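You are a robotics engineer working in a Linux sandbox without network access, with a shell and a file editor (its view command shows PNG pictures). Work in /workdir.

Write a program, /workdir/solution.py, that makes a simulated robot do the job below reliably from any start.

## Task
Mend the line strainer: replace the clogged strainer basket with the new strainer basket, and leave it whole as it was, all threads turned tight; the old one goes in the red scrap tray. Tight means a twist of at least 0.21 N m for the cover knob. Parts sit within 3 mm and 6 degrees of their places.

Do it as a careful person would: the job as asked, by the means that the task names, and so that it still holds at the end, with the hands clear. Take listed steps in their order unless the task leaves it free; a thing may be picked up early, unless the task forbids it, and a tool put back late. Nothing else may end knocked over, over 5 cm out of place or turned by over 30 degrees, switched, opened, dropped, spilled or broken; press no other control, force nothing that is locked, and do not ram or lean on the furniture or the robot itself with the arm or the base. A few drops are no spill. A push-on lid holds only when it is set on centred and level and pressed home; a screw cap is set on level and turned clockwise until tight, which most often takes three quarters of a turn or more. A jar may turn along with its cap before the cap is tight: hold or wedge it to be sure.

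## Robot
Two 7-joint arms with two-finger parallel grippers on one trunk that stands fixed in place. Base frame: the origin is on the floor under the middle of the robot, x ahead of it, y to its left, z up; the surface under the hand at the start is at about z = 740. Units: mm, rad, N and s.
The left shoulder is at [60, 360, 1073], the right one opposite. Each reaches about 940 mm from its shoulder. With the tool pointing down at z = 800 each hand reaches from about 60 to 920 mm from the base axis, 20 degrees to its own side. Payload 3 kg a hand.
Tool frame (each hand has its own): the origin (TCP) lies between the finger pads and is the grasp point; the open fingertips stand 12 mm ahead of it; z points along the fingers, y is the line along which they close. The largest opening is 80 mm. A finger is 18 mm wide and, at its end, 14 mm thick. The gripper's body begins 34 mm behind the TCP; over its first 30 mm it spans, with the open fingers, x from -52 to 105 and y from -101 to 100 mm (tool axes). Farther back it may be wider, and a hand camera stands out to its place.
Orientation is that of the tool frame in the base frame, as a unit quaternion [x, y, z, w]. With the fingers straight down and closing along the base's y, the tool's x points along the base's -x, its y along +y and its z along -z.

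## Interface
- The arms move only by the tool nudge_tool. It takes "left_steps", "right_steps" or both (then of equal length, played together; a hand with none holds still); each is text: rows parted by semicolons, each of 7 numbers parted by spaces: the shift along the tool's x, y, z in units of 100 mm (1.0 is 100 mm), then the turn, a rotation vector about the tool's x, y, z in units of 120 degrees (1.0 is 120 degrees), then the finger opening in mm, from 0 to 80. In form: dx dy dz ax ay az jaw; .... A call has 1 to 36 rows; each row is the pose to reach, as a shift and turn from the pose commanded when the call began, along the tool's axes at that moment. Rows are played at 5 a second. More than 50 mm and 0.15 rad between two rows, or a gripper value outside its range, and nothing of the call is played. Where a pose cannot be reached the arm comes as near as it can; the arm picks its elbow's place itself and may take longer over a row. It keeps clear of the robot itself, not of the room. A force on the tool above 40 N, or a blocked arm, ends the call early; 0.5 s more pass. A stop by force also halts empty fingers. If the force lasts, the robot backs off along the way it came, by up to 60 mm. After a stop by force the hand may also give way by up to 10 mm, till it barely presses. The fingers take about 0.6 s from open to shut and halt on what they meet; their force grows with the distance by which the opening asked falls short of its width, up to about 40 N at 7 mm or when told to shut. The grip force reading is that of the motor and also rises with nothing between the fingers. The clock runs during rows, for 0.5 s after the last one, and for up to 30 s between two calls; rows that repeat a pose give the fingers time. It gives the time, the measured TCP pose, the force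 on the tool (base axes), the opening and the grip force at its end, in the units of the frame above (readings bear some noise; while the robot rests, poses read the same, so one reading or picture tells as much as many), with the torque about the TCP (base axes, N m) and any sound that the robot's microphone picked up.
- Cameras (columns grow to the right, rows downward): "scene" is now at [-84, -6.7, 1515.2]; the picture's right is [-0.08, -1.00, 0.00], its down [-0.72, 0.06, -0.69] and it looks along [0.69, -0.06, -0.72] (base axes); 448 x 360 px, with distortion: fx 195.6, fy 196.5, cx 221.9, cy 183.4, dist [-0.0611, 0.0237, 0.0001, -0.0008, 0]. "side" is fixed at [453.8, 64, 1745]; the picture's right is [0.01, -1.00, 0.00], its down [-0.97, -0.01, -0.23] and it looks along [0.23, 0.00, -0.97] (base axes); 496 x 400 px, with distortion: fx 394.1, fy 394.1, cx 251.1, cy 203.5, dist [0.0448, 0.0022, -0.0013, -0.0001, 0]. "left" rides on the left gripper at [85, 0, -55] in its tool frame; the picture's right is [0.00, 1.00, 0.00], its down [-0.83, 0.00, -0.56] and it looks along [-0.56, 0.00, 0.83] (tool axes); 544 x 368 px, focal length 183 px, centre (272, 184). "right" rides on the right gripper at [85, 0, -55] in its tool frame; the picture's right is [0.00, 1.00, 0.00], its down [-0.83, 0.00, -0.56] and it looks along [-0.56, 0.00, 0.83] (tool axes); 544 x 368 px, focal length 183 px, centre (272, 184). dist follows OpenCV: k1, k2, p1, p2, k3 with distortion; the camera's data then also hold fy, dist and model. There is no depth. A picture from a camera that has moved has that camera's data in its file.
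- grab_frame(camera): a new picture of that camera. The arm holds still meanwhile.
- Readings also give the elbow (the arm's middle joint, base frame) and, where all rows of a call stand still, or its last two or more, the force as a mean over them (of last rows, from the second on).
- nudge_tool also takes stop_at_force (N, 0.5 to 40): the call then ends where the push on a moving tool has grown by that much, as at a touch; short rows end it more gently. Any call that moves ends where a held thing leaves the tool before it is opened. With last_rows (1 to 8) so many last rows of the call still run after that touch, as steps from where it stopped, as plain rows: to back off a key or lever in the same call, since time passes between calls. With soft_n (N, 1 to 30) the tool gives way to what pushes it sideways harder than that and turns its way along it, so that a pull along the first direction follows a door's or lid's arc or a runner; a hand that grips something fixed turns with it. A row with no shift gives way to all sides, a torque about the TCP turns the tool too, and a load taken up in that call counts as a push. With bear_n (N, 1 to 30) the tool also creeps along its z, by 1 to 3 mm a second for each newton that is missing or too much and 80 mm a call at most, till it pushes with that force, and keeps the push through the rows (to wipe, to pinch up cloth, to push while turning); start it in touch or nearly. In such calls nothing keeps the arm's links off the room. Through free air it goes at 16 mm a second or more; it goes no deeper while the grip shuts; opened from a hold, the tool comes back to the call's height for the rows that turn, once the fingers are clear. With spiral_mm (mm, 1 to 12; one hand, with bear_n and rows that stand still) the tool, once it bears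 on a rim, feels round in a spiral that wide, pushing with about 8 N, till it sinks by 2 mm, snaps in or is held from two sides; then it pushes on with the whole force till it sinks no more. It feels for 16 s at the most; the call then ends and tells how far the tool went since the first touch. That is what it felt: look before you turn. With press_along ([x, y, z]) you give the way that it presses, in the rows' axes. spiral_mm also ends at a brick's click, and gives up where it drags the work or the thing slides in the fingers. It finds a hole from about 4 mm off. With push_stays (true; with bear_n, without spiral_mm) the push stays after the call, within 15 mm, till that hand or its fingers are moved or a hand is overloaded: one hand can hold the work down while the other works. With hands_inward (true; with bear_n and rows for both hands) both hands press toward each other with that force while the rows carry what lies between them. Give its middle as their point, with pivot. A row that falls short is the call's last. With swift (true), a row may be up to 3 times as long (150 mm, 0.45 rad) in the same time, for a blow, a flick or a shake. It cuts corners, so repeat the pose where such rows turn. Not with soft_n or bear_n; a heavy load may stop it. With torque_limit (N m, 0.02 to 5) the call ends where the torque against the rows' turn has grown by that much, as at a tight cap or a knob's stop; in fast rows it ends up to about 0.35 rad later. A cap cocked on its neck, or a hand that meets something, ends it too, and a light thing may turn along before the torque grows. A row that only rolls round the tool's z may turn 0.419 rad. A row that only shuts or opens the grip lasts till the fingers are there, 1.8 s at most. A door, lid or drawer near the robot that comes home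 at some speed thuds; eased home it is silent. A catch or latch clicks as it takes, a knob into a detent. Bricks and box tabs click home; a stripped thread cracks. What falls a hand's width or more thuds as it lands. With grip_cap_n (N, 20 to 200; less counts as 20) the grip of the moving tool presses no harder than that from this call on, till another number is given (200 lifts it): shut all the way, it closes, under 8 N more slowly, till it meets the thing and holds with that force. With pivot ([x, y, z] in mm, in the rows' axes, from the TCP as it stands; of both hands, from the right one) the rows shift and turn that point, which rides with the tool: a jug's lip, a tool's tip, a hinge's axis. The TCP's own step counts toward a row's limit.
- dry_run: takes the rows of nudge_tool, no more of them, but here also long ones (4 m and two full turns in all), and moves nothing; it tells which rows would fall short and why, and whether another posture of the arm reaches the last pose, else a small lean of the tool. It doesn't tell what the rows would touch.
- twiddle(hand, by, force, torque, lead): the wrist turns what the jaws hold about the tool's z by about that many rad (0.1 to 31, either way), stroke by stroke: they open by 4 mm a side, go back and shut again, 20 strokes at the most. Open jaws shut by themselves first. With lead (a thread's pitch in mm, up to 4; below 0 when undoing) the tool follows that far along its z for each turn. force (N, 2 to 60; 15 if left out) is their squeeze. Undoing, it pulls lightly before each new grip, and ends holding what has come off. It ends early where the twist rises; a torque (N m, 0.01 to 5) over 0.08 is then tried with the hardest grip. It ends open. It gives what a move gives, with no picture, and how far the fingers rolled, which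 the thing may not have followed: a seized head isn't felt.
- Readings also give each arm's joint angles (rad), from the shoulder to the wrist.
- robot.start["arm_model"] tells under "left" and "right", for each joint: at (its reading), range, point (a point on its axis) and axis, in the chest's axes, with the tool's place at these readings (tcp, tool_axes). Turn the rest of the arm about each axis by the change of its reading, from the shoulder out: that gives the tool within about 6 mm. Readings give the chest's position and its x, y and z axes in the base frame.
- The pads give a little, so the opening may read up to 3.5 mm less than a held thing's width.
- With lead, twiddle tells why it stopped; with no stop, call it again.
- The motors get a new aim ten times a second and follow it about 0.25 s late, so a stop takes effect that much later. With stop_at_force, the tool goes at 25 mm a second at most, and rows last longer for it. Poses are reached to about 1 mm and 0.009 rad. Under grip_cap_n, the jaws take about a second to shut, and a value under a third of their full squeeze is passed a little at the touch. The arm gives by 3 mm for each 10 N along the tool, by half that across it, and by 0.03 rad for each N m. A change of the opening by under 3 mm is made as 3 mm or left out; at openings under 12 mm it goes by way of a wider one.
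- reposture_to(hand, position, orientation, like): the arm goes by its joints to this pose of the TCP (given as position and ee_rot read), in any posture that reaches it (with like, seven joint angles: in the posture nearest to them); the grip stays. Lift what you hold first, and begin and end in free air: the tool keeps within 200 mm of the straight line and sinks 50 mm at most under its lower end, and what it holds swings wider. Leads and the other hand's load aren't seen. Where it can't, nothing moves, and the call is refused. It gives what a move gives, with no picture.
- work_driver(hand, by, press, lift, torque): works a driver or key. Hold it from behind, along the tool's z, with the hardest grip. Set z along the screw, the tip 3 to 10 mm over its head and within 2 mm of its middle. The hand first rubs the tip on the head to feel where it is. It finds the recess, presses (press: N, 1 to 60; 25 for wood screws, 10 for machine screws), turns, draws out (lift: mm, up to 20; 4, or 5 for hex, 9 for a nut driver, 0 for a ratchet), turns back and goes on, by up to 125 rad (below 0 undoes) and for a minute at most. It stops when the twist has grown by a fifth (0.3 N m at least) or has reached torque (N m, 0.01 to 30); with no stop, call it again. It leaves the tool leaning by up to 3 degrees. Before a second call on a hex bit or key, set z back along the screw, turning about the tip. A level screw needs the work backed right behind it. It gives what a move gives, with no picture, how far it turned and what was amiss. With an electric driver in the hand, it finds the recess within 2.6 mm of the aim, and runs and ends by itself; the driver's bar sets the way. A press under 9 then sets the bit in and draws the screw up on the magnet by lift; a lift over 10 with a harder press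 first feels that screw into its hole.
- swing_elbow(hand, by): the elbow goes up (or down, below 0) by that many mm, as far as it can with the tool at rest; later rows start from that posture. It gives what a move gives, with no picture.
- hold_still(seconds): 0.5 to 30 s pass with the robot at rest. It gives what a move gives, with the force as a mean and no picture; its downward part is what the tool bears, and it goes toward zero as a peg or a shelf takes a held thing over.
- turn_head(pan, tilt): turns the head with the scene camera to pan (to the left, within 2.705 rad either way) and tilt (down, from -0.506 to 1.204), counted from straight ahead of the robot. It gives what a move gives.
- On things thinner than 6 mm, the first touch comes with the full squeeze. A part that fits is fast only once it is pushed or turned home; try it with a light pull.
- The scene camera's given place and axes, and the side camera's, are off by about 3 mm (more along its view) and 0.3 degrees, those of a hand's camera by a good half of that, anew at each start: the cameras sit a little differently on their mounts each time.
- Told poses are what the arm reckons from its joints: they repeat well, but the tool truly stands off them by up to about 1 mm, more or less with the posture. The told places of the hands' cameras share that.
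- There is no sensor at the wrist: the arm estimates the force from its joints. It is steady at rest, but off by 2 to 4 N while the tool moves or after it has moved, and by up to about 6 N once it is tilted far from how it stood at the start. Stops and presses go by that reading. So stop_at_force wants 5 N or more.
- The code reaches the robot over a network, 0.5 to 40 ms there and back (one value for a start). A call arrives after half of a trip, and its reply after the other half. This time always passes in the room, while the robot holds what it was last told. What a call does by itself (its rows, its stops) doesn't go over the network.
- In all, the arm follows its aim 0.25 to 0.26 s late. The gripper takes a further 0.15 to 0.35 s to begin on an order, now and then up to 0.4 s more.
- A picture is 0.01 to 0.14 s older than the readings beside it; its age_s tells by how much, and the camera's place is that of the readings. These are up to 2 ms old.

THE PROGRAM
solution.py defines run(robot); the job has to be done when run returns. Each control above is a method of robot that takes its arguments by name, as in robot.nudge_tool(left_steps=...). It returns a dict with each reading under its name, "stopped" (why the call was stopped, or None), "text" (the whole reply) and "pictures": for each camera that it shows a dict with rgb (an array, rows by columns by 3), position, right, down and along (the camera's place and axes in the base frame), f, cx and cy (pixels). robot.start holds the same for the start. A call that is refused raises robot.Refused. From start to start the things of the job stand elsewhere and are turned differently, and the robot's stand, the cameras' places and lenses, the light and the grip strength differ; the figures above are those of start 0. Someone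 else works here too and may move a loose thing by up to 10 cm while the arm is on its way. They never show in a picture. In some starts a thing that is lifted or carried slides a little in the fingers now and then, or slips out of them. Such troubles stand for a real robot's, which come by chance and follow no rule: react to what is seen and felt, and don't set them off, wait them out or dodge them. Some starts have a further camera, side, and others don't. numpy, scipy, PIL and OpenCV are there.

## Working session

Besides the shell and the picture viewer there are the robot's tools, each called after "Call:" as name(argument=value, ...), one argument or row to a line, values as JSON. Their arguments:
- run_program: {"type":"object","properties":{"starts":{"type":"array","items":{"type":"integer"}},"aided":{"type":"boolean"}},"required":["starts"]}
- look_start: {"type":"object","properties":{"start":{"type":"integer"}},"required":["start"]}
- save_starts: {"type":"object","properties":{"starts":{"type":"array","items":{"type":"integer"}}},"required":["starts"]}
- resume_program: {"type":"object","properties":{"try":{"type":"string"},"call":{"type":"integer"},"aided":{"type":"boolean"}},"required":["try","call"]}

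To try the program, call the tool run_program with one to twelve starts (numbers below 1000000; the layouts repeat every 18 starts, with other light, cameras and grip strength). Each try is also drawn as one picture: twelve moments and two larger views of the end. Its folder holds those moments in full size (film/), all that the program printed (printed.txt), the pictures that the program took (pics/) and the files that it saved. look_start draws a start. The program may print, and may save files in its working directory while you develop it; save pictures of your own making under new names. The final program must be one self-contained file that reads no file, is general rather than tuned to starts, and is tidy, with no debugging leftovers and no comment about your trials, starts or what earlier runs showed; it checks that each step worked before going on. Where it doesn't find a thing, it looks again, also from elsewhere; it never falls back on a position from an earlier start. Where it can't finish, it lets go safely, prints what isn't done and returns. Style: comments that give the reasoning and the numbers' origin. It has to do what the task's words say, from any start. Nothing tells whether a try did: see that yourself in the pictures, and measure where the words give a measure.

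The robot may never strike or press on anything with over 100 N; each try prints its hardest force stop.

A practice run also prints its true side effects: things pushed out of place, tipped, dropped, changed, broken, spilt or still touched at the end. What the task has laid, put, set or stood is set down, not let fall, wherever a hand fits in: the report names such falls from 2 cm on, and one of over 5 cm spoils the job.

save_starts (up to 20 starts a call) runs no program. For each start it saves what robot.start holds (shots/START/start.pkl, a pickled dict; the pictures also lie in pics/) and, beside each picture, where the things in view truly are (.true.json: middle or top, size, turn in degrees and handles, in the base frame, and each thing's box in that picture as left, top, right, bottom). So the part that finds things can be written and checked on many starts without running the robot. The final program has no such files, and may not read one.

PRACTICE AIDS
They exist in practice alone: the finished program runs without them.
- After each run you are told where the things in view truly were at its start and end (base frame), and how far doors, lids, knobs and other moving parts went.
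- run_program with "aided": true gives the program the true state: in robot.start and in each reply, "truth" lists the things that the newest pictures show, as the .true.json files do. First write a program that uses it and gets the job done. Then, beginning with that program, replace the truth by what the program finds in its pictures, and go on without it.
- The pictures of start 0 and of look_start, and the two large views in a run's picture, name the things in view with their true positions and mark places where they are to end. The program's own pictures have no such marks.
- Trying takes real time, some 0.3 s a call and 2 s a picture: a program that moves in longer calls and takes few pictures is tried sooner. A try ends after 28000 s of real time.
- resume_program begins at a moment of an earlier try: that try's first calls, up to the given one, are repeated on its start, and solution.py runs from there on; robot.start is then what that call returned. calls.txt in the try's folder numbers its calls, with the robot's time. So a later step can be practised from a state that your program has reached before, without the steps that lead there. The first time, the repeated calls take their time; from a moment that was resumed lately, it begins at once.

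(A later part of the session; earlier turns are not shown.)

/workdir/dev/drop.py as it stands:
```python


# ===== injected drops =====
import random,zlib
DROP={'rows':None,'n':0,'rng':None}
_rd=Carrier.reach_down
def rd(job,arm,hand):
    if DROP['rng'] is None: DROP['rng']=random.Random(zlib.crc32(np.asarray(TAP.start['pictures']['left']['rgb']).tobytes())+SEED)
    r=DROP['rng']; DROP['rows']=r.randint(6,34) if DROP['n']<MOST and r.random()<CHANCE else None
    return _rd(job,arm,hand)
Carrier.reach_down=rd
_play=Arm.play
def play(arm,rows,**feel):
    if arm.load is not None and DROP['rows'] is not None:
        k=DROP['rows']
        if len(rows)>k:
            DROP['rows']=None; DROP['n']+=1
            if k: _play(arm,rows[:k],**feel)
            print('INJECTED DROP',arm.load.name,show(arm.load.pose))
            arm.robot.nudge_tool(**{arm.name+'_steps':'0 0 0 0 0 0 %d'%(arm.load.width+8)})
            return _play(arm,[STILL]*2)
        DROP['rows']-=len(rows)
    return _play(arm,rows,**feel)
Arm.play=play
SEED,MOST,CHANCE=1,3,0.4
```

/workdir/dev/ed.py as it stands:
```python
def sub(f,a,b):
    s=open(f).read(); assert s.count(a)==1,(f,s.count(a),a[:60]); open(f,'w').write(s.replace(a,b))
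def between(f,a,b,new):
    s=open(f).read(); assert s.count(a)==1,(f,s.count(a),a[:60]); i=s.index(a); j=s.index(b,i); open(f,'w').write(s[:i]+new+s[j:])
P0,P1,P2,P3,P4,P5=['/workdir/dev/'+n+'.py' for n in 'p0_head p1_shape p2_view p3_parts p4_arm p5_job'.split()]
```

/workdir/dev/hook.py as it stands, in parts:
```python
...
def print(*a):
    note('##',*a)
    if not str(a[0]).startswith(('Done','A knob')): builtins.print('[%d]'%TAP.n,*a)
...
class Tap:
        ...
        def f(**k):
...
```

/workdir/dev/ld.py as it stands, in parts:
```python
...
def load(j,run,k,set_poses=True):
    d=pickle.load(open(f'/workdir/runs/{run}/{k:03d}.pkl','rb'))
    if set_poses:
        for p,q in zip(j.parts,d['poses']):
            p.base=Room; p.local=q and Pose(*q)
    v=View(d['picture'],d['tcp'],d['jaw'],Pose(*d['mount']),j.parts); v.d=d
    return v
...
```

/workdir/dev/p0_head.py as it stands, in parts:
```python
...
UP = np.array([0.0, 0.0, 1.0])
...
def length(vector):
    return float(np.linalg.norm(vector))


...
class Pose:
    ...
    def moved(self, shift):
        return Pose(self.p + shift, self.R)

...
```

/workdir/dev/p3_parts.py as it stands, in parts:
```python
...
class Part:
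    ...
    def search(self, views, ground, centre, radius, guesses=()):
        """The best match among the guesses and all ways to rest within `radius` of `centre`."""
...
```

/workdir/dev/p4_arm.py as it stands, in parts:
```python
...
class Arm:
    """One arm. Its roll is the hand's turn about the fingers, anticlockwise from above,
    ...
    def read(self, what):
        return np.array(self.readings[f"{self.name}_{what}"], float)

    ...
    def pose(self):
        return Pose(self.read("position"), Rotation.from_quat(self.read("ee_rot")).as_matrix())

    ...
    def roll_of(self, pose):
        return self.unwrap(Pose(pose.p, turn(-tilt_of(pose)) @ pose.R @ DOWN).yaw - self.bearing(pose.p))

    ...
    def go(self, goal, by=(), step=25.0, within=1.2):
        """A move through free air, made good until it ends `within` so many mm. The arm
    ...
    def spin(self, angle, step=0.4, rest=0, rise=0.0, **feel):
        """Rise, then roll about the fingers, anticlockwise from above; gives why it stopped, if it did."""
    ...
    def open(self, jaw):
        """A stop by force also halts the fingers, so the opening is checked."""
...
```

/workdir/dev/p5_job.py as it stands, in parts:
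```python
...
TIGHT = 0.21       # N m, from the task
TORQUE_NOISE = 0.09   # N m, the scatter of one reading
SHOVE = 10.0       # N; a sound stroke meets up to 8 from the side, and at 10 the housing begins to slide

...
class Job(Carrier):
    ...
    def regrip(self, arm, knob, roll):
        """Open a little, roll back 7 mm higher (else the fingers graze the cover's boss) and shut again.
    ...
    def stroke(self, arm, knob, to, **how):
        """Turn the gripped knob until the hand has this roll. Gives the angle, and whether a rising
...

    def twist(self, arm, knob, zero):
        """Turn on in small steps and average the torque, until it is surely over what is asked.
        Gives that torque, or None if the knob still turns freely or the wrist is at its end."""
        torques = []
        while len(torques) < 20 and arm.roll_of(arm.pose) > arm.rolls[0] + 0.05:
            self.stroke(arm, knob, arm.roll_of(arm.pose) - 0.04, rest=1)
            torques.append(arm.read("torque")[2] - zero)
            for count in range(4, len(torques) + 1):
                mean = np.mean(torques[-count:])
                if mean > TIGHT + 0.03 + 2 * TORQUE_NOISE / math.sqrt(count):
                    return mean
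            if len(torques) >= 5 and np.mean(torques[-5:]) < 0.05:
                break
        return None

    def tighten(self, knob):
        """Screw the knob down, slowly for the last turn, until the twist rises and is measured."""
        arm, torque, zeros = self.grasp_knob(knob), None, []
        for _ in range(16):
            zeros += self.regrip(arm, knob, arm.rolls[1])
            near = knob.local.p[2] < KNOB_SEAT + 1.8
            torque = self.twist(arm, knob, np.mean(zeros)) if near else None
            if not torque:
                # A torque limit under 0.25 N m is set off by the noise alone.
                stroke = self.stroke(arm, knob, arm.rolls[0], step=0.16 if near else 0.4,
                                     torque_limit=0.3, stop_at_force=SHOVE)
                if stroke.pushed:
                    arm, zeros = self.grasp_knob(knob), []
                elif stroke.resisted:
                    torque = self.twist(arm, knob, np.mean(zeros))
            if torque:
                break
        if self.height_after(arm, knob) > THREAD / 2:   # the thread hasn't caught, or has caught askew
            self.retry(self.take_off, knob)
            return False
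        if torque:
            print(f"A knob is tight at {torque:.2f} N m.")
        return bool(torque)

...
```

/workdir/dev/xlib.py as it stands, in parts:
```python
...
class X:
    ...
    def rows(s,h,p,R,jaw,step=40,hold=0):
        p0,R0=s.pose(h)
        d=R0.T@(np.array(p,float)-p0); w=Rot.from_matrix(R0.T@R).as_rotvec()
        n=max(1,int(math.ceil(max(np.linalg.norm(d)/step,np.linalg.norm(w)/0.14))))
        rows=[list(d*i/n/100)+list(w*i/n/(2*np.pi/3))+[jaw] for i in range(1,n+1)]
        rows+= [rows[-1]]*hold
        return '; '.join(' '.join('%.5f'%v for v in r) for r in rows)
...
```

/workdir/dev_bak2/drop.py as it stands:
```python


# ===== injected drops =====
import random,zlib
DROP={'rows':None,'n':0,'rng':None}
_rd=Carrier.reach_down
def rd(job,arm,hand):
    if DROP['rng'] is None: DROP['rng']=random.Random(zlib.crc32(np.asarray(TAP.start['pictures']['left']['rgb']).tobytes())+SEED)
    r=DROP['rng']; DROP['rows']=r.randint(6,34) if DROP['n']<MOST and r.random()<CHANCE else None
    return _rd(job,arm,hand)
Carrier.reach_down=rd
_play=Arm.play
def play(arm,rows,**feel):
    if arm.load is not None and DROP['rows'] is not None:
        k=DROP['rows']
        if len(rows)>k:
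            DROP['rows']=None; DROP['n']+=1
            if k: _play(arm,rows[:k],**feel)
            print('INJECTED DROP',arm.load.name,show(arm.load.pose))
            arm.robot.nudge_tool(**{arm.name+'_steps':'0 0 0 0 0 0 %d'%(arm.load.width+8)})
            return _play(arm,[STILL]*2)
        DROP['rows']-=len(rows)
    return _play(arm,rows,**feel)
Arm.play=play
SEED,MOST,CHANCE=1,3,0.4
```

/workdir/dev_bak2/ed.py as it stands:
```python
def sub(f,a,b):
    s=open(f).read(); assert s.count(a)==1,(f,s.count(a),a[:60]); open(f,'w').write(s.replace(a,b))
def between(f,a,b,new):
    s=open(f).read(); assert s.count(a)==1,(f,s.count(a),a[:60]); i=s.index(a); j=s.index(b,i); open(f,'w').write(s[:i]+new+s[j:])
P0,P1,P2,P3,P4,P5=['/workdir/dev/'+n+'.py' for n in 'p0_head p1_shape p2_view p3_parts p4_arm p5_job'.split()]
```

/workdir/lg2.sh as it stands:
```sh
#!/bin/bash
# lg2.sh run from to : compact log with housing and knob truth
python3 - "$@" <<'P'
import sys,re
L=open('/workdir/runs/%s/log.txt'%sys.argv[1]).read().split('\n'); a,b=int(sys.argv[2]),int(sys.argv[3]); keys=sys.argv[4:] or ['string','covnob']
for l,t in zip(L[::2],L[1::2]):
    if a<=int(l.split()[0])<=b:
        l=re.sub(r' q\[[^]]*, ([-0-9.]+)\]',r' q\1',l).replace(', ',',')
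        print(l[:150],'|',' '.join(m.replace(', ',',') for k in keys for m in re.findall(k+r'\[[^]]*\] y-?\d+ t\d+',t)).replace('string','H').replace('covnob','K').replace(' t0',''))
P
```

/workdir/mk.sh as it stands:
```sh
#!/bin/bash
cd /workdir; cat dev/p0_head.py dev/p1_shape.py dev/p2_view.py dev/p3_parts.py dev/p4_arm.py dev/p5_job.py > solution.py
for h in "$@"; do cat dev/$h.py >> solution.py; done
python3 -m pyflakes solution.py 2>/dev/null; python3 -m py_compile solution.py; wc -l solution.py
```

Call:
run_program(
  starts=[200,201,202,203,204,205,206,207,208,209,210,211],
  aided=true,
)

```text
start 200: the program ran to its end; ended at 737 s after 383 calls; force stops 0; side effects: none; picture: runs/029_start200/film.png
truly, at the start (base frame, mm): new strainer basket middle [577.0, 142.0, 789.0], turned 175.0 degrees; strainer cover middle [770.0, 150.0, 853.0], turned -90.0 degrees; cover knob middle [770.0, 208.0, 852.0], turned -90.0 degrees; cover knob middle [770.0, 92.0, 852.0], turned -90.0 degrees; red scrap tray top [642.0, -65.0, 744.0], turned -59.0 degrees; red scrap tray middle [642.0, -65.0, 755.0], turned -59.0 degrees; strainer housing middle [770.0, 150.0, 799.0], turned -90.0 degrees
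truly, at the end (base frame, mm): new strainer basket middle [769.0, 151.0, 811.0], turned -169.0 degrees; strainer cover middle [770.0, 150.0, 853.0], turned -90.0 degrees; cover knob middle [769.0, 208.0, 852.0], turned -12.0 degrees; cover knob middle [770.0, 92.0, 852.0], turned -3.0 degrees; clogged strainer basket middle [642.0, -64.0, 793.0], turned -104.0 degrees; red scrap tray top [642.0, -65.0, 744.0], turned -59.0 degrees

start 201: the program ran to its end; ended at 772 s after 422 calls; force stops 0; side effects: none; picture: runs/029_start201/film.png
truly, at the start (base frame, mm): new strainer basket middle [843.0, 272.0, 789.0], turned 7.0 degrees; strainer cover middle [720.0, 50.0, 853.0], turned -90.0 degrees; cover knob middle [720.0, 108.0, 852.0], turned -90.0 degrees; cover knob middle [720.0, -8.0, 852.0], turned -90.0 degrees; red scrap tray top [614.0, -164.0, 744.0], turned -87.0 degrees; red scrap tray middle [614.0, -164.0, 755.0], turned -87.0 degrees; strainer housing middle [720.0, 50.0, 799.0], turned -90.0 degrees
truly, at the end (base frame, mm): new strainer basket middle [719.0, 51.0, 811.0], turned -22.0 degrees; strainer cover middle [720.0, 51.0, 853.0], turned -90.0 degrees; cover knob middle [720.0, 108.0, 852.0], turned 7.0 degrees; cover knob middle [720.0, -8.0, 852.0], turned -14.0 degrees; clogged strainer basket middle [615.0, -163.0, 793.0], turned -102.0 degrees; red scrap tray top [614.0, -164.0, 744.0], turned -87.0 degrees; red scrap tray middle [614.0, -164.0, 755.0], turned -87.0 degrees

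start 202: the program ran to its end; ended at 768 s after 389 calls; force stops 0; side effects: none; picture: runs/029_start202/film.png
truly, at the start (base frame, mm): new strainer basket middle [626.0, 181.0, 789.0], turned -79.0 degrees; strainer cover middle [720.0, 50.0, 853.0], turned -90.0 degrees; cover knob middle [720.0, 108.0, 852.0], turned -90.0 degrees; cover knob middle [720.0, -8.0, 852.0], turned -90.0 degrees; red scrap tray top [721.0, -182.0, 744.0], turned -119.0 degrees; red scrap tray middle [721.0, -182.0, 755.0], turned -119.0 degrees; strainer housing middle [720.0, 50.0, 799.0], turned -90.0 degrees; leaflet middle [986.0, 168.0, 873.0], turned -97.0 degrees
truly, at the end (base frame, mm): new strainer basket middle [719.0, 50.0, 811.0], turned -95.0 degrees; strainer cover middle [719.0, 50.0, 853.0], turned -91.0 degrees; cover knob middle [720.0, 108.0, 852.0], turned -5.0 degrees; cover knob middle [719.0, -8.0, 852.0], turned -19.0 degrees; clogged strainer basket middle [720.0, -183.0, 793.0], turned -104.0 degrees; red scrap tray top [721.0, -182.0, 744.0], turned -119.0 degrees; red scrap tray middle [721.0, -182.0, 755.0], turned -119.0 degrees

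start 203: the program ran to its end; ended at 858 s after 499 calls; force stops 0; side effects: none; picture: runs/029_start203/film.png
truly, at the start (base frame, mm): new strainer basket middle [820.0, 144.0, 789.0], turned -73.0 degrees; strainer cover middle [720.0, 50.0, 853.0], turned -90.0 degrees; cover knob middle [720.0, 108.0, 852.0], turned -90.0 degrees; cover knob middle [720.0, -8.0, 852.0], turned -90.0 degrees; red scrap tray top [662.0, -173.0, 744.0], turned -81.0 degrees; red scrap tray middle [662.0, -173.0, 755.0], turned -81.0 degrees; strainer housing middle [720.0, 50.0, 799.0], turned -90.0 degrees
truly, at the end (base frame, mm): new strainer basket middle [721.0, 50.0, 811.0], turned -88.0 degrees; strainer cover middle [721.0, 49.0, 853.0], turned -90.0 degrees; cover knob middle [720.0, 107.0, 852.0], turned -11.0 degrees; cover knob middle [720.0, -9.0, 852.0], turned -6.0 degrees; clogged strainer basket middle [660.0, -174.0, 793.0], turned -96.0 degrees; red scrap tray top [662.0, -173.0, 744.0], turned -81.0 degrees; red scrap tray middle [662.0, -173.0, 755.0], turned -81.0 degrees

start 204: the program ran to its end; ended at 749 s after 389 calls; force stops 0; side effects: none; picture: runs/029_start204/film.png
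truly, at the start (base frame, mm): new strainer basket middle [665.0, 292.0, 789.0], turned 10.0 degrees; strainer cover middle [720.0, 50.0, 853.0], turned -90.0 degrees; cover knob middle [720.0, 108.0, 852.0], turned -90.0 degrees; cover knob middle [720.0, -8.0, 852.0], turned -90.0 degrees; red scrap tray top [761.0, -146.0, 744.0], turned -62.0 degrees; red scrap tray middle [761.0, -146.0, 755.0], turned -62.0 degrees; strainer housing middle [720.0, 50.0, 799.0], turned -90.0 degrees
truly, at the end (base frame, mm): new strainer basket middle [719.0, 50.0, 811.0], turned -20.0 degrees; strainer cover middle [719.0, 49.0, 853.0], turned -90.0 degrees; cover knob middle [720.0, 107.0, 852.0], turned 1.0 degrees; cover knob middle [719.0, -9.0, 852.0], turned -9.0 degrees; clogged strainer basket middle [759.0, -148.0, 793.0], turned -107.0 degrees; red scrap tray top [761.0, -146.0, 744.0], turned -62.0 degrees

start 205: the program ran to its end; ended at 927 s after 470 calls; force stops 0; side effects: none; picture: runs/029_start205/film.png
truly, at the start (base frame, mm): new strainer basket middle [908.0, 157.0, 789.0], turned -90.0 degrees; strainer cover middle [770.0, 50.0, 853.0], turned -90.0 degrees; cover knob middle [770.0, 108.0, 852.0], turned -90.0 degrees; cover knob middle [770.0, -8.0, 852.0], turned -90.0 degrees; red scrap tray top [836.0, -140.0, 744.0], turned -83.0 degrees; red scrap tray middle [836.0, -140.0, 755.0], turned -83.0 degrees; strainer housing middle [770.0, 50.0, 799.0], turned -90.0 degrees
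truly, at the end (base frame, mm): new strainer basket middle [769.0, 50.0, 811.0], turned -106.0 degrees; strainer cover middle [770.0, 50.0, 853.0], turned -90.0 degrees; cover knob middle [770.0, 108.0, 852.0], turned -56.0 degrees; cover knob middle [769.0, -8.0, 852.0], turned -3.0 degrees; clogged strainer basket middle [833.0, -141.0, 793.0], turned -98.0 degrees; red scrap tray top [836.0, -140.0, 744.0], turned -83.0 degrees
[349] Trying again: the fingers missed the knob

start 206: the program ran to its end; ended at 813 s after 404 calls; force stops 0; side effects: none; picture: runs/029_start206/film.png
truly, at the start (base frame, mm): new strainer basket middle [822.0, 231.0, 789.0], turned 1.0 degrees; strainer cover middle [720.0, 50.0, 853.0], turned -90.0 degrees; cover knob middle [720.0, 108.0, 852.0], turned -90.0 degrees; cover knob middle [720.0, -8.0, 852.0], turned -90.0 degrees; red scrap tray top [746.0, -183.0, 744.0], turned -106.0 degrees; red scrap tray middle [746.0, -183.0, 755.0], turned -106.0 degrees; strainer housing middle [720.0, 50.0, 799.0], turned -90.0 degrees
truly, at the end (base frame, mm): new strainer basket middle [720.0, 50.0, 811.0], turned -14.0 degrees; strainer cover middle [720.0, 49.0, 853.0], turned -90.0 degrees; cover knob middle [720.0, 108.0, 852.0], turned 84.0 degrees; cover knob middle [720.0, -8.0, 852.0], turned -15.0 degrees; clogged strainer basket middle [745.0, -182.0, 793.0], turned -106.0 degrees; red scrap tray top [746.0, -183.0, 744.0], turned -106.0 degrees

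start 207: the program ran to its end; ended at 855 s after 447 calls; force stops 0; side effects: none; picture: runs/029_start207/film.png
truly, at the start (base frame, mm): new strainer basket middle [579.0, 140.0, 789.0], turned 78.0 degrees; strainer cover middle [720.0, 50.0, 853.0], turned -90.0 degrees; cover knob middle [720.0, 108.0, 852.0], turned -90.0 degrees; cover knob middle [720.0, -8.0, 852.0], turned -90.0 degrees; red scrap tray top [717.0, -183.0, 744.0], turned -96.0 degrees; red scrap tray middle [717.0, -183.0, 755.0], turned -96.0 degrees; strainer housing middle [720.0, 50.0, 799.0], turned -90.0 degrees
truly, at the end (base frame, mm): new strainer basket middle [719.0, 50.0, 811.0], turned 77.0 degrees; strainer cover middle [720.0, 50.0, 853.0], turned -91.0 degrees; cover knob middle [720.0, 108.0, 852.0], turned -7.0 degrees; cover knob middle [719.0, -8.0, 852.0], turned 7.0 degrees; clogged strainer basket middle [716.0, -183.0, 793.0], turned -111.0 degrees; red scrap tray top [717.0, -183.0, 744.0], turned -96.0 degrees; red scrap tray middle [717.0, -183.0, 755.0], turned -96.0 degrees
[330] Trying again: the knob slipped out of the fingers

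start 208: the program ran to its end; ended at 864 s after 460 calls; force stops 0; side effects: none; picture: runs/029_start208/film.png
truly, at the start (base frame, mm): new strainer basket middle [703.0, 274.0, 789.0], turned 92.0 degrees; strainer cover middle [720.0, 50.0, 853.0], turned -90.0 degrees; cover knob middle [720.0, 108.0, 852.0], turned -90.0 degrees; cover knob middle [720.0, -8.0, 852.0], turned -90.0 degrees; red scrap tray top [633.0, -167.0, 744.0], turned -85.0 degrees; red scrap tray middle [633.0, -167.0, 755.0], turned -85.0 degrees; strainer housing middle [720.0, 50.0, 799.0], turned -90.0 degrees
truly, at the end (base frame, mm): new strainer basket middle [719.0, 50.0, 811.0], turned 77.0 degrees; strainer cover middle [720.0, 49.0, 853.0], turned -90.0 degrees; cover knob middle [720.0, 108.0, 852.0], turned 17.0 degrees; cover knob middle [719.0, -8.0, 852.0], turned -12.0 degrees; clogged strainer basket middle [631.0, -167.0, 793.0], turned -100.0 degrees; red scrap tray top [633.0, -167.0, 744.0], turned -85.0 degrees; red scrap tray middle [633.0, -167.0, 755.0], turned -85.0 degrees

start 209: the program ran to its end; ended at 760 s after 393 calls; force stops 0; side effects: none; picture: runs/029_start209/film.png
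truly, at the start (base frame, mm): new strainer basket middle [588.0, 53.0, 789.0], turned 5.0 degrees; strainer cover middle [720.0, 50.0, 853.0], turned -90.0 degrees; cover knob middle [720.0, 108.0, 852.0], turned -90.0 degrees; cover knob middle [720.0, -8.0, 852.0], turned -90.0 degrees; red scrap tray top [708.0, -135.0, 744.0], turned -96.0 degrees; red scrap tray middle [708.0, -135.0, 755.0], turned -96.0 degrees; strainer housing middle [720.0, 50.0, 799.0], turned -90.0 degrees
truly, at the end (base frame, mm): new strainer basket middle [719.0, 49.0, 811.0], turned -10.0 degrees; strainer cover middle [721.0, 50.0, 853.0], turned -90.0 degrees; cover knob middle [720.0, 108.0, 852.0], turned -7.0 degrees; cover knob middle [720.0, -8.0, 852.0], turned -28.0 degrees; clogged strainer basket middle [707.0, -135.0, 793.0], turned -95.0 degrees; red scrap tray top [708.0, -135.0, 744.0], turned -96.0 degrees

start 210: the program ran to its end; ended at 793 s after 404 calls; force stops 0; side effects: none; picture: runs/029_start210/film.png
truly, at the start (base frame, mm): new strainer basket middle [649.0, 59.0, 789.0], turned -154.0 degrees; strainer cover middle [770.0, 100.0, 853.0], turned -90.0 degrees; cover knob middle [770.0, 158.0, 852.0], turned -90.0 degrees; cover knob middle [770.0, 42.0, 852.0], turned -90.0 degrees; red scrap tray top [854.0, -129.0, 744.0], turned -101.0 degrees; strainer housing middle [770.0, 100.0, 799.0], turned -90.0 degrees; red scrap tray middle [854.0, -129.0, 755.0], turned -101.0 degrees
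truly, at the end (base frame, mm): new strainer basket middle [769.0, 99.0, 811.0], turned -139.0 degrees; strainer cover middle [770.0, 100.0, 853.0], turned -90.0 degrees; cover knob middle [770.0, 157.0, 852.0], turned -6.0 degrees; cover knob middle [770.0, 41.0, 852.0], turned -9.0 degrees; clogged strainer basket middle [853.0, -129.0, 793.0], turned -102.0 degrees; red scrap tray top [854.0, -129.0, 744.0], turned -101.0 degrees

start 211: the program ran to its end; ended at 775 s after 403 calls; force stops 0; side effects: none; picture: runs/029_start211/film.png
truly, at the start (base frame, mm): new strainer basket middle [823.0, 193.0, 789.0], turned -37.0 degrees; strainer cover middle [770.0, 0.0, 853.0], turned -90.0 degrees; cover knob middle [770.0, 58.0, 852.0], turned -90.0 degrees; cover knob middle [770.0, -58.0, 852.0], turned -90.0 degrees; red scrap tray top [763.0, -234.0, 744.0], turned -125.0 degrees; red scrap tray middle [763.0, -234.0, 755.0], turned -125.0 degrees; strainer housing middle [770.0, 0.0, 799.0], turned -90.0 degrees
truly, at the end (base frame, mm): new strainer basket middle [769.0, 1.0, 811.0], turned -52.0 degrees; strainer cover middle [769.0, -1.0, 853.0], turned -90.0 degrees; cover knob middle [769.0, 58.0, 852.0], turned -17.0 degrees; cover knob middle [770.0, -58.0, 852.0], turned -8.0 degrees; clogged strainer basket middle [762.0, -234.0, 793.0], turned -114.0 degrees; red scrap tray top [763.0, -234.0, 744.0], turned -125.0 degrees; red scrap tray middle [763.0, -234.0, 755.0], turned -125.0 degrees
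```

```bash
cd /workdir && cat > dev/tw2.py <<'E'
import re,sys,glob,numpy as np
for run in sorted(glob.glob('/workdir/runs/%s_*'%sys.argv[1])):
    L=open(run+'/log.txt').read().split('\n'); rows={}
    for l,t in zip(L[::2],L[1::2]):
        n=int(l.split()[0]); p=np.array(eval(re.search(r' p(\[[^]]*\])',l)[1])); T=eval(re.search(r' T(\[[^]]*\])',l)[1])[2]
        K=[(np.array(eval(a)),int(b)) for a,b in re.findall(r'covnob(\[[^]]*\]) y(-?\d+)',t)]; H=re.search(r'strver\[[^]]*\] y(-?\d+)',t)
        if not K: continue
        k=min(K,key=lambda k:np.linalg.norm(k[0]-p)); rows[n]=(k[0],k[1]-(int(H[1]) if H else -90),T,l,float(re.search(r' w([0-9.]+)',l)[1]))
    O=open(run+'/out.txt').read().split('\n'); out=[]; n0=None
    for o in O:
        if 'let go knob' in o: n0=int(o[1:].split()[0])
        if 'twist' in o: nt=int(o[1:].split()[0]); z=float(o.split('zero')[1].split()[0])
        if 'A knob is tight' in o:
            n1=int(o[1:].split()[0]); y0=rows[min(n for n in rows if n>=n0+2)][1]; y1=rows[max(n for n in rows if n<=n1)][1]
            last=[rows[n] for n in range(nt-7,nt+1) if n in rows and rows[n][4]<34]
            out.append('past %d told %s last %s'%((y0-y1+90)%360-90,o.split()[-3],' '.join('%d'%(100*(r[2]-z)) for r in last)))
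    print(run[-3:],' | '.join(out))
E
python3 dev/tw2.py 029; ./lg2.sh 029_start205 343 351 covnob string | cut -c1-200
```

```text
200 past 34 told 0.35 last 7 15 14 21 26 32 34 43 | past 42 told 0.36 last 17 23 42 19 17 36 36 55
201 past 41 told 0.39 last 5 -27 13 23 32 37 34 52 | past 23 told 0.39 last -13 0 5 6 41 43 35 37
202 past 47 told 0.44 last 10 9 -6 -49 27 38 62 47 | past 34 told 0.33 last 5 18 15 37 39 25 28 34
203 past 35 told 0.33 last 21 26 19 34 29 18 35 47 | past 42 told 0.33 last 9 -6 19 22 36 26 25 45
204 past 35 told 0.33 last 35 29 28 8 25 29 31 47 | past 40 told 0.34 last 27 33 28 31 28 21 37 51
205 past 36 told 0.37 last 19 0 40 13 44 34 28 41 | past 37 told 0.34 last 10 5 31 12 30 20 44 45
206 past 43 told 0.38 last 8 14 -18 -47 40 28 49 36 | past 36 told 0.37 last 25 14 28 28 25 35 28 58
207 past 38 told 0.37 last 8 12 22 -7 24 32 37 54 | past 34 told 0.40 last -1 -7 -7 7 44 42 30 43
208 past 41 told 0.34 last 13 20 12 41 18 10 52 47 | past 41 told 0.34 last 12 20 24 27 22 25 43 47
209 past 40 told 0.38 last 19 25 32 15 34 34 46 39 | past 38 told 0.38 last 27 27 24 24 27 30 44 49
210 past 36 told 0.33 last 29 4 16 34 31 18 36 47 | past 36 told 0.31 last 18 11 31 31 25 44 25 34
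211 past 43 told 0.35 last 5 -7 -38 31 19 41 32 46 | past 48 told 0.37 last 37 17 -3 -36 12 38 46 54
343 t682.7 l r19  p[769.1,190.6,823.0] F[-0.9,-0.2,-0.4] T[-0.05,-0.08,-0.12] w39.7 q-0.5  | K[769,190,749] y-15 K[769,-9,852] y-3 H[769,49,799] y-91
345 t684.0 l r3  p[769.1,190.6,823.2] F[-0.9,-0.3,-0.6] T[-0.07,-0.08,-0.12] w39.7 q-0.5  | K[769,190,749] y-15 K[769,-9,852] y-3 H[769,49,799] y-91
346 t687.5 l r15 stop=6.0 p[769.8,190.7,754.9] F[-1.9,-0.5,0.2] T[0.06,-0.3,0.08] w39.7 q-0.5  | K[691,205,749] y-14 K[769,-9,852] y-3 H[769,49,799] y-91
347 t688.6 l r3  p[769.9,190.7,755.1] F[-1.6,-0.6,0.4] T[0.07,-0.25,0.09] w39.7 q-0.5  | K[691,205,749] y-14 K[769,-9,852] y-3 H[769,49,799] y-91
348 t689.9 l r1  p[769.9,190.7,755.1] F[-1.5,-0.2,0.9] T[0.05,-0.3,0.05] w0.0 q-0.5  | K[691,205,749] y-14 K[769,-9,852] y-3 H[769,49,799] y-91
349 t690.6 l r1  p[769.9,190.7,755.1] F[-1.6,-0.3,1.1] T[0.06,-0.31,0.03] w0.0 q-0.5  | K[691,205,749] y-14 K[769,-9,852] y-3 H[769,49,799] y-91
350 t694.0 l r14  p[768.9,189.2,929.7] F[-1.0,-1.6,0.2] T[0.24,-0.17,-0.24] w0.0 q-0.5  | K[691,205,749] y-14 K[769,-9,852] y-3 H[769,49,799] y-91
```

```bash
cd /workdir && grep -E "twist|let go knob|A knob" runs/029_start201/out.txt | tail -9 | cut -c1-120; ./lg2.sh 029_start201 380 414 covnob strver | cut -c1-200 | sed -E 's/ p\[[^]]*\]//; s/K\[7[12][0-9],-[0-9]*,852\] y-?[0-9]*//; s/stopped in row ([0-9]+) \([a-z ]*\):/ST\1/'
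```

```text
[316 t580]   twist 0.3883333333333333 zero 0.01 h 103.0
[321 t589] ## A knob is tight at 0.39 N m.
[334 t612]   let go knob off [-0.6 -0.4 -0.2] F [ 0.7 -0.7 -0.7]
[378 t694]   twist None zero 0.01 h 104.5
[389 t719]   twist None zero -0.00 h 103.6
[399 t731]   twist None zero -0.00 h 103.4
[408 t741]   twist None zero -0.01 h 103.3
[413 t751]   twist 0.3854166666666667 zero -0.01 h 103.0
[418 t760] ## A knob is tight at 0.39 N m.
380 t707.6 l r1  F[1.0,-1.2,-0.7] T[0.09,0.12,-0.09] w38.9 q-3.15  | K[719,108,853] y-36  strver[720,51,853] y-90
381 t711.3 l r16  F[1.0,-1.1,-0.1] T[0.14,0.02,0.03] w38.9 q1.82  | K[719,108,853] y-36  strver[720,51,853] y-90
382 t712.5 l r3  F[-0.3,-0.3,1.0] T[0.15,-0.22,0.01] w38.9 q1.81  | K[719,108,853] y-36  strver[720,51,853] y-90
383 t713.6 l r3  F[-0.5,-0.4,0.7] T[-0.01,-0.17,-0.01] w38.9 q1.82  | K[719,108,853] y-36  strver[720,51,853] y-90
384 t714.7 l r1  F[-2.1,0.0,0.6] T[-0.01,-0.13,-0.05] w31.1 q1.82  | K[720,108,853] y-36  strver[720,51,853] y-90
385 t715.7 l r2  F[-0.2,0.2,0.8] T[0.07,-0.07,-0.07] w31.1 q1.78  | K[720,108,853] y-38  strver[720,51,853] y-90
386 t716.6 l r2  F[-3.8,-0.6,1.8] T[0.22,-0.11,-0.02] w31.1 q1.75  | K[720,108,853] y-40  strver[720,51,853] y-90
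387 t717.5 l r2  F[-3.8,-0.1,1.1] T[0.1,-0.07,-0.01] w31.1 q1.71  | K[720,108,853] y-42  strver[720,51,853] y-90
388 t718.5 l r2  F[-3.1,0.2,0.4] T[0.01,0.03,-0.06] w31.1 q1.67  | K[720,108,853] y-45  strver[720,51,853] y-90
389 t719.4 l r2  F[-3.1,1.2,-0.2] T[-0.04,-0.09,-0.15] w31.1 q1.64  | K[720,108,853] y-47  strver[720,51,853] y-90
390 t722.8 l r33 torq=0.3 stop=10.0 F[-1.2,1.2,-0.5] T[-0.03,-0.14,0.13] w31.1 q0.54 ST9 the torque gre | K[720,108,853] y-116  strver[
391 t723.7 l r2  F[2.5,-0.9,-0.7] T[0.14,0.16,0.13] w31.1 q0.5  | K[720,108,853] y-118  strver[720,51,853] y-90
392 t724.6 l r2  F[-1.0,2.5,0.2] T[-0.03,0.06,0.21] w31.1 q0.47  | K[720,108,853] y-121  strver[720,51,853] y-90
393 t725.6 l r2  F[0.2,1.7,-1.7] T[-0.23,-0.11,0.19] w31.1 q0.43  | K[720,108,853] y-123  strver[720,51,853] y-90
394 t726.5 l r2  F[2.3,0.3,-1.1] T[0.12,0.04,0.13] w31.1 q0.4  | K[720,108,853] y-125  strver[720,51,853] y-90
395 t727.4 l r2  F[0.0,-0.5,0.6] T[-0.01,0.0,0.13] w31.1 q0.36  | K[720,108,853] y-128  strver[720,51,853] y-90
396 t728.4 l r2  F[1.7,-2.0,-0.2] T[0.33,0.01,0.04] w31.1 q0.33  | K[720,108,853] y-130  strver[720,51,853] y-90
397 t729.3 l r2  F[1.1,-0.3,-1.0] T[-0.05,-0.09,0.02] w31.1 q0.29  | K[720,108,853] y-132  strver[720,51,853] y-90
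398 t730.2 l r2  F[-0.9,1.3,0.9] T[0.05,-0.08,-0.03] w31.1 q0.25  | K[720,108,853] y-135  strver[720,51,853] y-90
399 t731.2 l r2  F[-0.5,0.3,1.8] T[0.11,-0.02,-0.02] w31.1 q0.21  | K[720,108,853] y-137  strver[720,51,853] y-90
400 t732.3 l r1  F[1.5,-1.0,0.2] T[0.11,0.02,0.02] w38.9 q0.21  | K[720,108,853] y-137  strver[720,51,853] y-90
401 t734.2 l r7  F[0.7,-0.8,-0.7] T[0.1,0.01,-0.23] w38.9 q1.81  | K[720,108,853] y-137  strver[720,51,853] y-90
402 t735.4 l r3  F[0.5,0.2,-1.1] T[-0.14,0.08,-0.04] w38.9 q1.82  | K[720,108,853] y-137  strver[720,51,853] y-90
403 t736.5 l r1  F[2.9,-0.3,-1.3] T[-0.14,0.07,-0.07] w30.5 q1.81  | K[720,108,853] y-137  strver[720,51,853] y-90
404 t737.5 l r2  F[0.1,0.0,-0.6] T[-0.05,0.23,-0.08] w30.5 q1.78  | K[720,108,853] y-139  strver[720,51,853] y-90
405 t738.4 l r2  F[0.9,-0.4,-0.3] T[-0.1,0.2,-0.13] w30.5 q1.75  | K[720,108,852] y-141  strver[720,51,853] y-90
406 t739.3 l r2  F[0.2,-1.2,0.2] T[0.05,-0.01,-0.14] w30.5 q1.71  | K[720,108,852] y-144  strver[720,51,853] y-90
407 t740.3 l r2  F[-0.8,-0.5,1.0] T[0.06,-0.04,-0.01] w30.5 q1.67  | K[720,108,852] y-146  strver[720,51,853] y-90
408 t741.2 l r2  F[0.2,-1.2,0.0] T[0.04,-0.07,0.04] w30.5 q1.64  | K[720,108,852] y-148  strver[720,51,853] y-90
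409 t747.1 l r33 torq=0.3 stop=10.0 F[-2.9,0.1,-0.2] T[0.11,-0.28,0.05] w30.5 q-1.51 ST23 the torque gr | K[720,108,852] y14  strver[72
410 t748.0 l r2  F[2.8,-1.6,-1.1] T[0.34,0.45,0.4] w30.5 q-1.54  | K[720,108,852] y13  strver[720,51,853] y-90
411 t748.9 l r2  F[-1.9,1.5,1.6] T[0.14,0.23,0.42] w30.5 q-1.57  | K[720,108,852] y11  strver[720,51,853] y-90
412 t749.9 l r2  F[-0.5,-0.2,0.7] T[0.29,0.37,0.34] w30.5 q-1.6  | K[720,108,852] y9  strver[720,51,853] y-90
413 t750.8 l r2  F[-0.8,-0.3,1.9] T[0.27,0.35,0.36] w30.5 q-1.64  | K[720,108,852] y7  strver[720,51,853] y-90
414 t751.9 l r1  F[1.6,-0.7,0.1] T[0.03,0.09,0.11] w39.4 q-1.65  | K[720,108,852] y7  strver[720,51,853] y-90
```

```bash
cd /workdir && cat > dev/tw3.py <<'E'
import re,sys,glob,numpy as np
D=[];F=[]
for run in sorted(sum((glob.glob('/workdir/runs/%s_*'%a) for a in sys.argv[1:]),[])):
    L=open(run+'/log.txt').read().split('\n'); rows={}
    for l,t in zip(L[::2],L[1::2]):
        n=int(l.split()[0]); p=np.array(eval(re.search(r' p(\[[^]]*\])',l)[1])); T=eval(re.search(r' T(\[[^]]*\])',l)[1])[2]
        K=[(np.array(eval(a)),int(b)) for a,b in re.findall(r'covnob(\[[^]]*\]) y(-?\d+)',t)]; H=re.search(r'strver\[[^]]*\] y(-?\d+)',t)
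        if not K: continue
        k=min(K,key=lambda k:np.linalg.norm(k[0]-p)); rows[n]=(k[0],k[1]-(int(H[1]) if H else -90),T,l,float(re.search(r' w([0-9.]+)',l)[1]),eval(re.search(r' q(\[[^]]*\])',l)[1])[-1])
    O=open(run+'/out.txt').read().split('\n'); n0=None
    for o in O:
        if 'let go knob' in o: n0=int(o[1:].split()[0])
        if 'twist' in o: nt=int(o[1:].split()[0]); z=float(o.split('zero')[1].split()[0])
        if 'A knob is tight' in o:
            y0=rows[min(n for n in rows if n>=n0+2)][1]; k=0
            for n in range(n0,nt+1):
                if n not in rows: continue
                r=rows[n]; small=' r2 ' in r[3] and r[4]<34
                k=k+1 if small else 0
                past=(y0-r[1]+200)%360-200
                if small and k>=3 and r[0][2]==852 and past>-60: D.append((past,r[2]-z))
                if small and (r[0][2]>852 or past<-20): F.append((run[-3:],n,r[3].split()[2],r[5],r[2]-z))
D=np.array(D)
for a in list(range(-60,0,20))+list(range(0,80,5)):
    m=(D[:,0]>=a)&(D[:,0]<a+(20 if a<0 else 5))
    if m.sum(): print(a,m.sum(),'%.2f sd %.2f'%(D[m,1].mean(),D[m,1].std()))
v=np.array([f[4] for f in F]); print('free',len(v),v.mean().round(3),v.std().round(3))
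for lag in (1,2,3,4,6,8):
    P=np.array([(a[4],b[4]) for a,b in zip(F,F[lag:]) if a[0]==b[0] and b[1]-a[1]==lag]); print(lag,len(P),np.corrcoef(P.T)[0,1].round(2))
E
python3 dev/tw3.py 028 029
```

```text
-60 4 0.07 sd 0.04
-40 2 0.02 sd 0.04
15 16 0.13 sd 0.11
20 67 0.18 sd 0.09
25 81 0.22 sd 0.13
30 84 0.26 sd 0.12
35 70 0.32 sd 0.13
40 28 0.32 sd 0.18
45 9 0.45 sd 0.11
50 2 0.62 sd 0.07
free 665 0.022 0.091
1 565 0.66
2 465 0.5
3 365 0.48
4 265 0.47
6 138 0.15
8 98 -0.0
```

```bash
cd /workdir && python3 dev/tw2.py 028 | cut -c1-150; grep -E "twist 0" runs/028_start120/out.txt | cut -c1-80; cat > dev/exp.py <<'E'

def run(robot):
    np.set_printoptions(precision=1,suppress=True,linewidth=200)
    import pickle
    st=pickle.load(open('/workdir/shots/12/start.pkl','rb'))
    class RR:
        start=dict(st); Refused=robot.Refused; nudge_tool=robot.nudge_tool
    RR.start.update(robot.start)
    rd=dict(RR.start); arm=min((Arm(RR,rd,n) for n in ('left','right')),key=lambda a:a.pose.p[2])
    def K():
        t=min((t for t in rd.get('truth',[]) if 'centre' in t and t['name']=='cover knob'),key=lambda t:length(arm.pose.p-t['centre'])); 
        h=[t for t in rd['truth'] if t['name']=='strainer cover']
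        return '%d/%d'%(t['yaw'],h[0]['yaw'])
    arm.jaw=0; out=[]
    print(arm.read('finger_force'),arm.width,arm.roll_of(arm.pose),arm.rolls)
    for k in range(40):
        if arm.roll_of(arm.pose)<arm.rolls[0]+.05: break
        arm.spin(-0.04,rest=1); out.append('%s:%.2f'%(K(),arm.read('torque')[2]))
        if 'sound' in rd['text'] or 'crack' in rd['text']: out.append(rd['text'][-200:])
    print(' '.join(out)); arm.open(39); arm.go(arm.pose.moved(UP*50)); print(K())
E
./mk.sh exp
```

```text
102 past 39 told 0.31 last 29 22 42 24 13 31 40 34 | past 39 told 0.34 last 17 19 14 24 31 31 38 36
115 past 37 told 0.33 last -5 0 -19 38 17 28 32 50 | past 34 told 0.34 last 13 28 49 -7 34 29 31 41
120 past 54 told 0.55 last 6 48 48 55 69 | past 37 told 0.38 last 13 20 10 21 53 32 42
122 past 38 told 0.35 last 5 -17 28 17 43 28 14 53 | past 38 told 0.36 last 32 20 34 19 38 30 26 47
123 past 42 told 0.39 last 17 32 17 3 31 50 18 59 | past 30 told 0.35 last 19 22 16 22 32 38 28 39
124 past 47 told 0.33 last 42 6 18 47 6 25 44 45 | past 29 told 0.34 last -3 7 0 -15 24 7 46 54
[337 t641]   twist 0.5533333333333333 zero 0.07 h 103.0
[447 t831]   twist 0.3769444444444444 zero 0.07 h 103.0
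1466 solution.py
```

Call:
resume_program(
  try="028_start120",
  call=337,
  aided=true,
)

```text
start 120: the program ran to its end; ended at 682 s after 42 calls; force stops 0; side effects: none; picture: runs/030_start120/film.png
truly, at the start (base frame, mm): new strainer basket middle [649.0, 59.0, 789.0], turned -154.0 degrees; strainer cover middle [770.0, 100.0, 853.0], turned -90.0 degrees; cover knob middle [770.0, 158.0, 852.0], turned -90.0 degrees; cover knob middle [770.0, 42.0, 852.0], turned -90.0 degrees; red scrap tray top [854.0, -129.0, 744.0], turned -101.0 degrees; strainer housing middle [770.0, 100.0, 799.0], turned -90.0 degrees; red scrap tray middle [854.0, -129.0, 755.0], turned -101.0 degrees
truly, at the end (base frame, mm): new strainer basket middle [768.0, 99.0, 811.0], turned -140.0 degrees; strainer cover middle [769.0, 100.0, 853.0], turned -91.0 degrees; cover knob middle [770.0, 240.0, 749.0], turned -16.0 degrees; cover knob middle [768.0, 41.0, 852.0], turned -33.0 degrees; clogged strainer basket middle [853.0, -129.0, 793.0], turned -102.0 degrees; red scrap tray top [854.0, -129.0, 744.0], turned -101.0 degrees; strainer housing middle [769.0, 99.0, 799.0], turned -91.0 degrees; red scrap tray middle [854.0, -129.0, 755.0], turned -101.0 degrees; leaflet middle [1004.0, 226.0, 873.0], turned -85.0 degrees
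44.1 30 1.7835548705993327 (np.float64(-3.4977400000000003), np.float64(1.92694))
-25/-91:0.59 -26/-91:0.65 -26/-91:0.56 -27/-91:0.39 -27/-91:0.47 -27/-91:0.40 -27/-91:0.40 -28/-91:0.49 -28/-91:0.30 -28/-91:0.36 -28/-91:0.07 -28/-91:0.32 -28/-91:0.46 -28/-91:0.46 -29/-91:0.63 -29/-91:0.86 -29/-91:0.67 -30/-91:0.64 -30/-91:0.57 -30/-91:0.43 -30/-91:0.56 -30/-91:0.28 -31/-91:0.08 -31/-91:0.30 -31/-91:0.27 -31/-91:0.13 -31/-91:0.07 -31/-91:0.29 -31/-91:0.24 -32/-91:0.26 -32/-91:0.24 -32/-91:0.50 -32/-91:0.41 -33/-91:0.44 -33/-91:0.57 -33/-91:0.33 -33/-91:0.50 -33/-91:0.39 -33/-91:0.36 -33/-91:0.28
-33/-91
```

Call:
resume_program(
  try="029_start201",
  call=413,
  aided=true,
)

```text
start 201: the program ran to its end; ended at 791 s after 42 calls; force stops 0; side effects: none; picture: runs/031_start201/film.png
truly, at the start (base frame, mm): new strainer basket middle [843.0, 272.0, 789.0], turned 7.0 degrees; strainer cover middle [720.0, 50.0, 853.0], turned -90.0 degrees; cover knob middle [720.0, 108.0, 852.0], turned -90.0 degrees; cover knob middle [720.0, -8.0, 852.0], turned -90.0 degrees; red scrap tray top [614.0, -164.0, 744.0], turned -87.0 degrees; red scrap tray middle [614.0, -164.0, 755.0], turned -87.0 degrees; strainer housing middle [720.0, 50.0, 799.0], turned -90.0 degrees
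truly, at the end (base frame, mm): new strainer basket middle [719.0, 51.0, 811.0], turned -22.0 degrees; strainer cover middle [720.0, 51.0, 853.0], turned -90.0 degrees; cover knob middle [720.0, 108.0, 852.0], turned -21.0 degrees; cover knob middle [719.0, -8.0, 852.0], turned -14.0 degrees; clogged strainer basket middle [615.0, -163.0, 793.0], turned -102.0 degrees; red scrap tray top [614.0, -164.0, 744.0], turned -87.0 degrees; strainer housing middle [720.0, 50.0, 799.0], turned -90.0 degrees; leaflet middle [993.0, 50.0, 873.0], turned -91.0 degrees; red scrap tray middle [614.0, -164.0, 755.0], turned -87.0 degrees
40.2 30 -1.8655734016049905 (np.float64(-3.4977400000000003), np.float64(1.92694))
5/-90:0.37 3/-90:0.40 1/-90:0.39 -1/-90:0.30 -3/-90:0.55 -5/-90:0.42 -7/-90:0.38 -9/-90:0.44 -10/-90:0.47 -12/-90:0.38 -14/-90:0.46 -16/-90:0.67 -16/-90:0.67 -16/-90:0.44 -16/-90:0.50 -17/-90:0.28 -17/-90:0.12 -17/-90:0.18 -17/-90:0.16 -17/-90:0.10 -17/-90:0.08 -17/-90:-0.20 -17/-90:0.09 -17/-90:0.36 -17/-90:0.57 -19/-90:0.53 -19/-90:0.65 -20/-90:0.54 -20/-90:0.19 -20/-90:0.28 -20/-90:0.26 -20/-90:0.16 -21/-90:0.22 -21/-90:0.07 -21/-90:0.07 -21/-90:0.11 -21/-90:0.03 -21/-90:0.29 -21/-90:0.36 -21/-90:0.39
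-21/-90
```

```bash
cd /workdir && cat > /tmp/e4.py <<'E'
exec(open('/workdir/dev/ed.py').read())
between(P5,'''    def twist(self''','''    def tighten(self''','''    def twist(self, arm, knob, zero):
        """Turn on in small steps and read the torque. The reading wanders by 0.09 N m within a few
        steps, so when four of them are that much over what is asked, nine more follow: they add
        0.2 N m, or end with the fingers slipping at about 0.5, which the thread bears. Gives the
        mean of all thirteen if it is enough; None also if the knob is free or the wrist at its end."""
        def step():
            self.stroke(arm, knob, arm.roll_of(arm.pose) - 0.04, rest=1)
            return arm.read("torque")[2] - zero

        torques = []
        while len(torques) < 20 and arm.roll_of(arm.pose) > arm.rolls[0] + 0.05:
            torques.append(step())
            if len(torques) >= 4 and np.mean(torques[-4:]) > TIGHT + 0.09:
                if arm.roll_of(arm.pose) < arm.rolls[0] + 0.4:
                    self.regrip(arm, knob, arm.rolls[1])
                mean = np.mean(torques[-4:] + [step() for _ in range(9)])
                return mean if mean > TIGHT + 0.04 else None
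            if len(torques) >= 5 and np.mean(torques[-5:]) < 0.05:
                break
        return None

''')
sub(P5,'''TORQUE_NOISE = 0.09   # N m, the scatter of one reading
''','')
E
python3 /tmp/e4.py && ./mk.sh hook drop && sed -i 's/^SEED,MOST,CHANCE=.*/SEED,MOST,CHANCE=2,3,0.4/' dev/drop.py && ./mk.sh hook drop
```

```text
1540 solution.py
1540 solution.py
```

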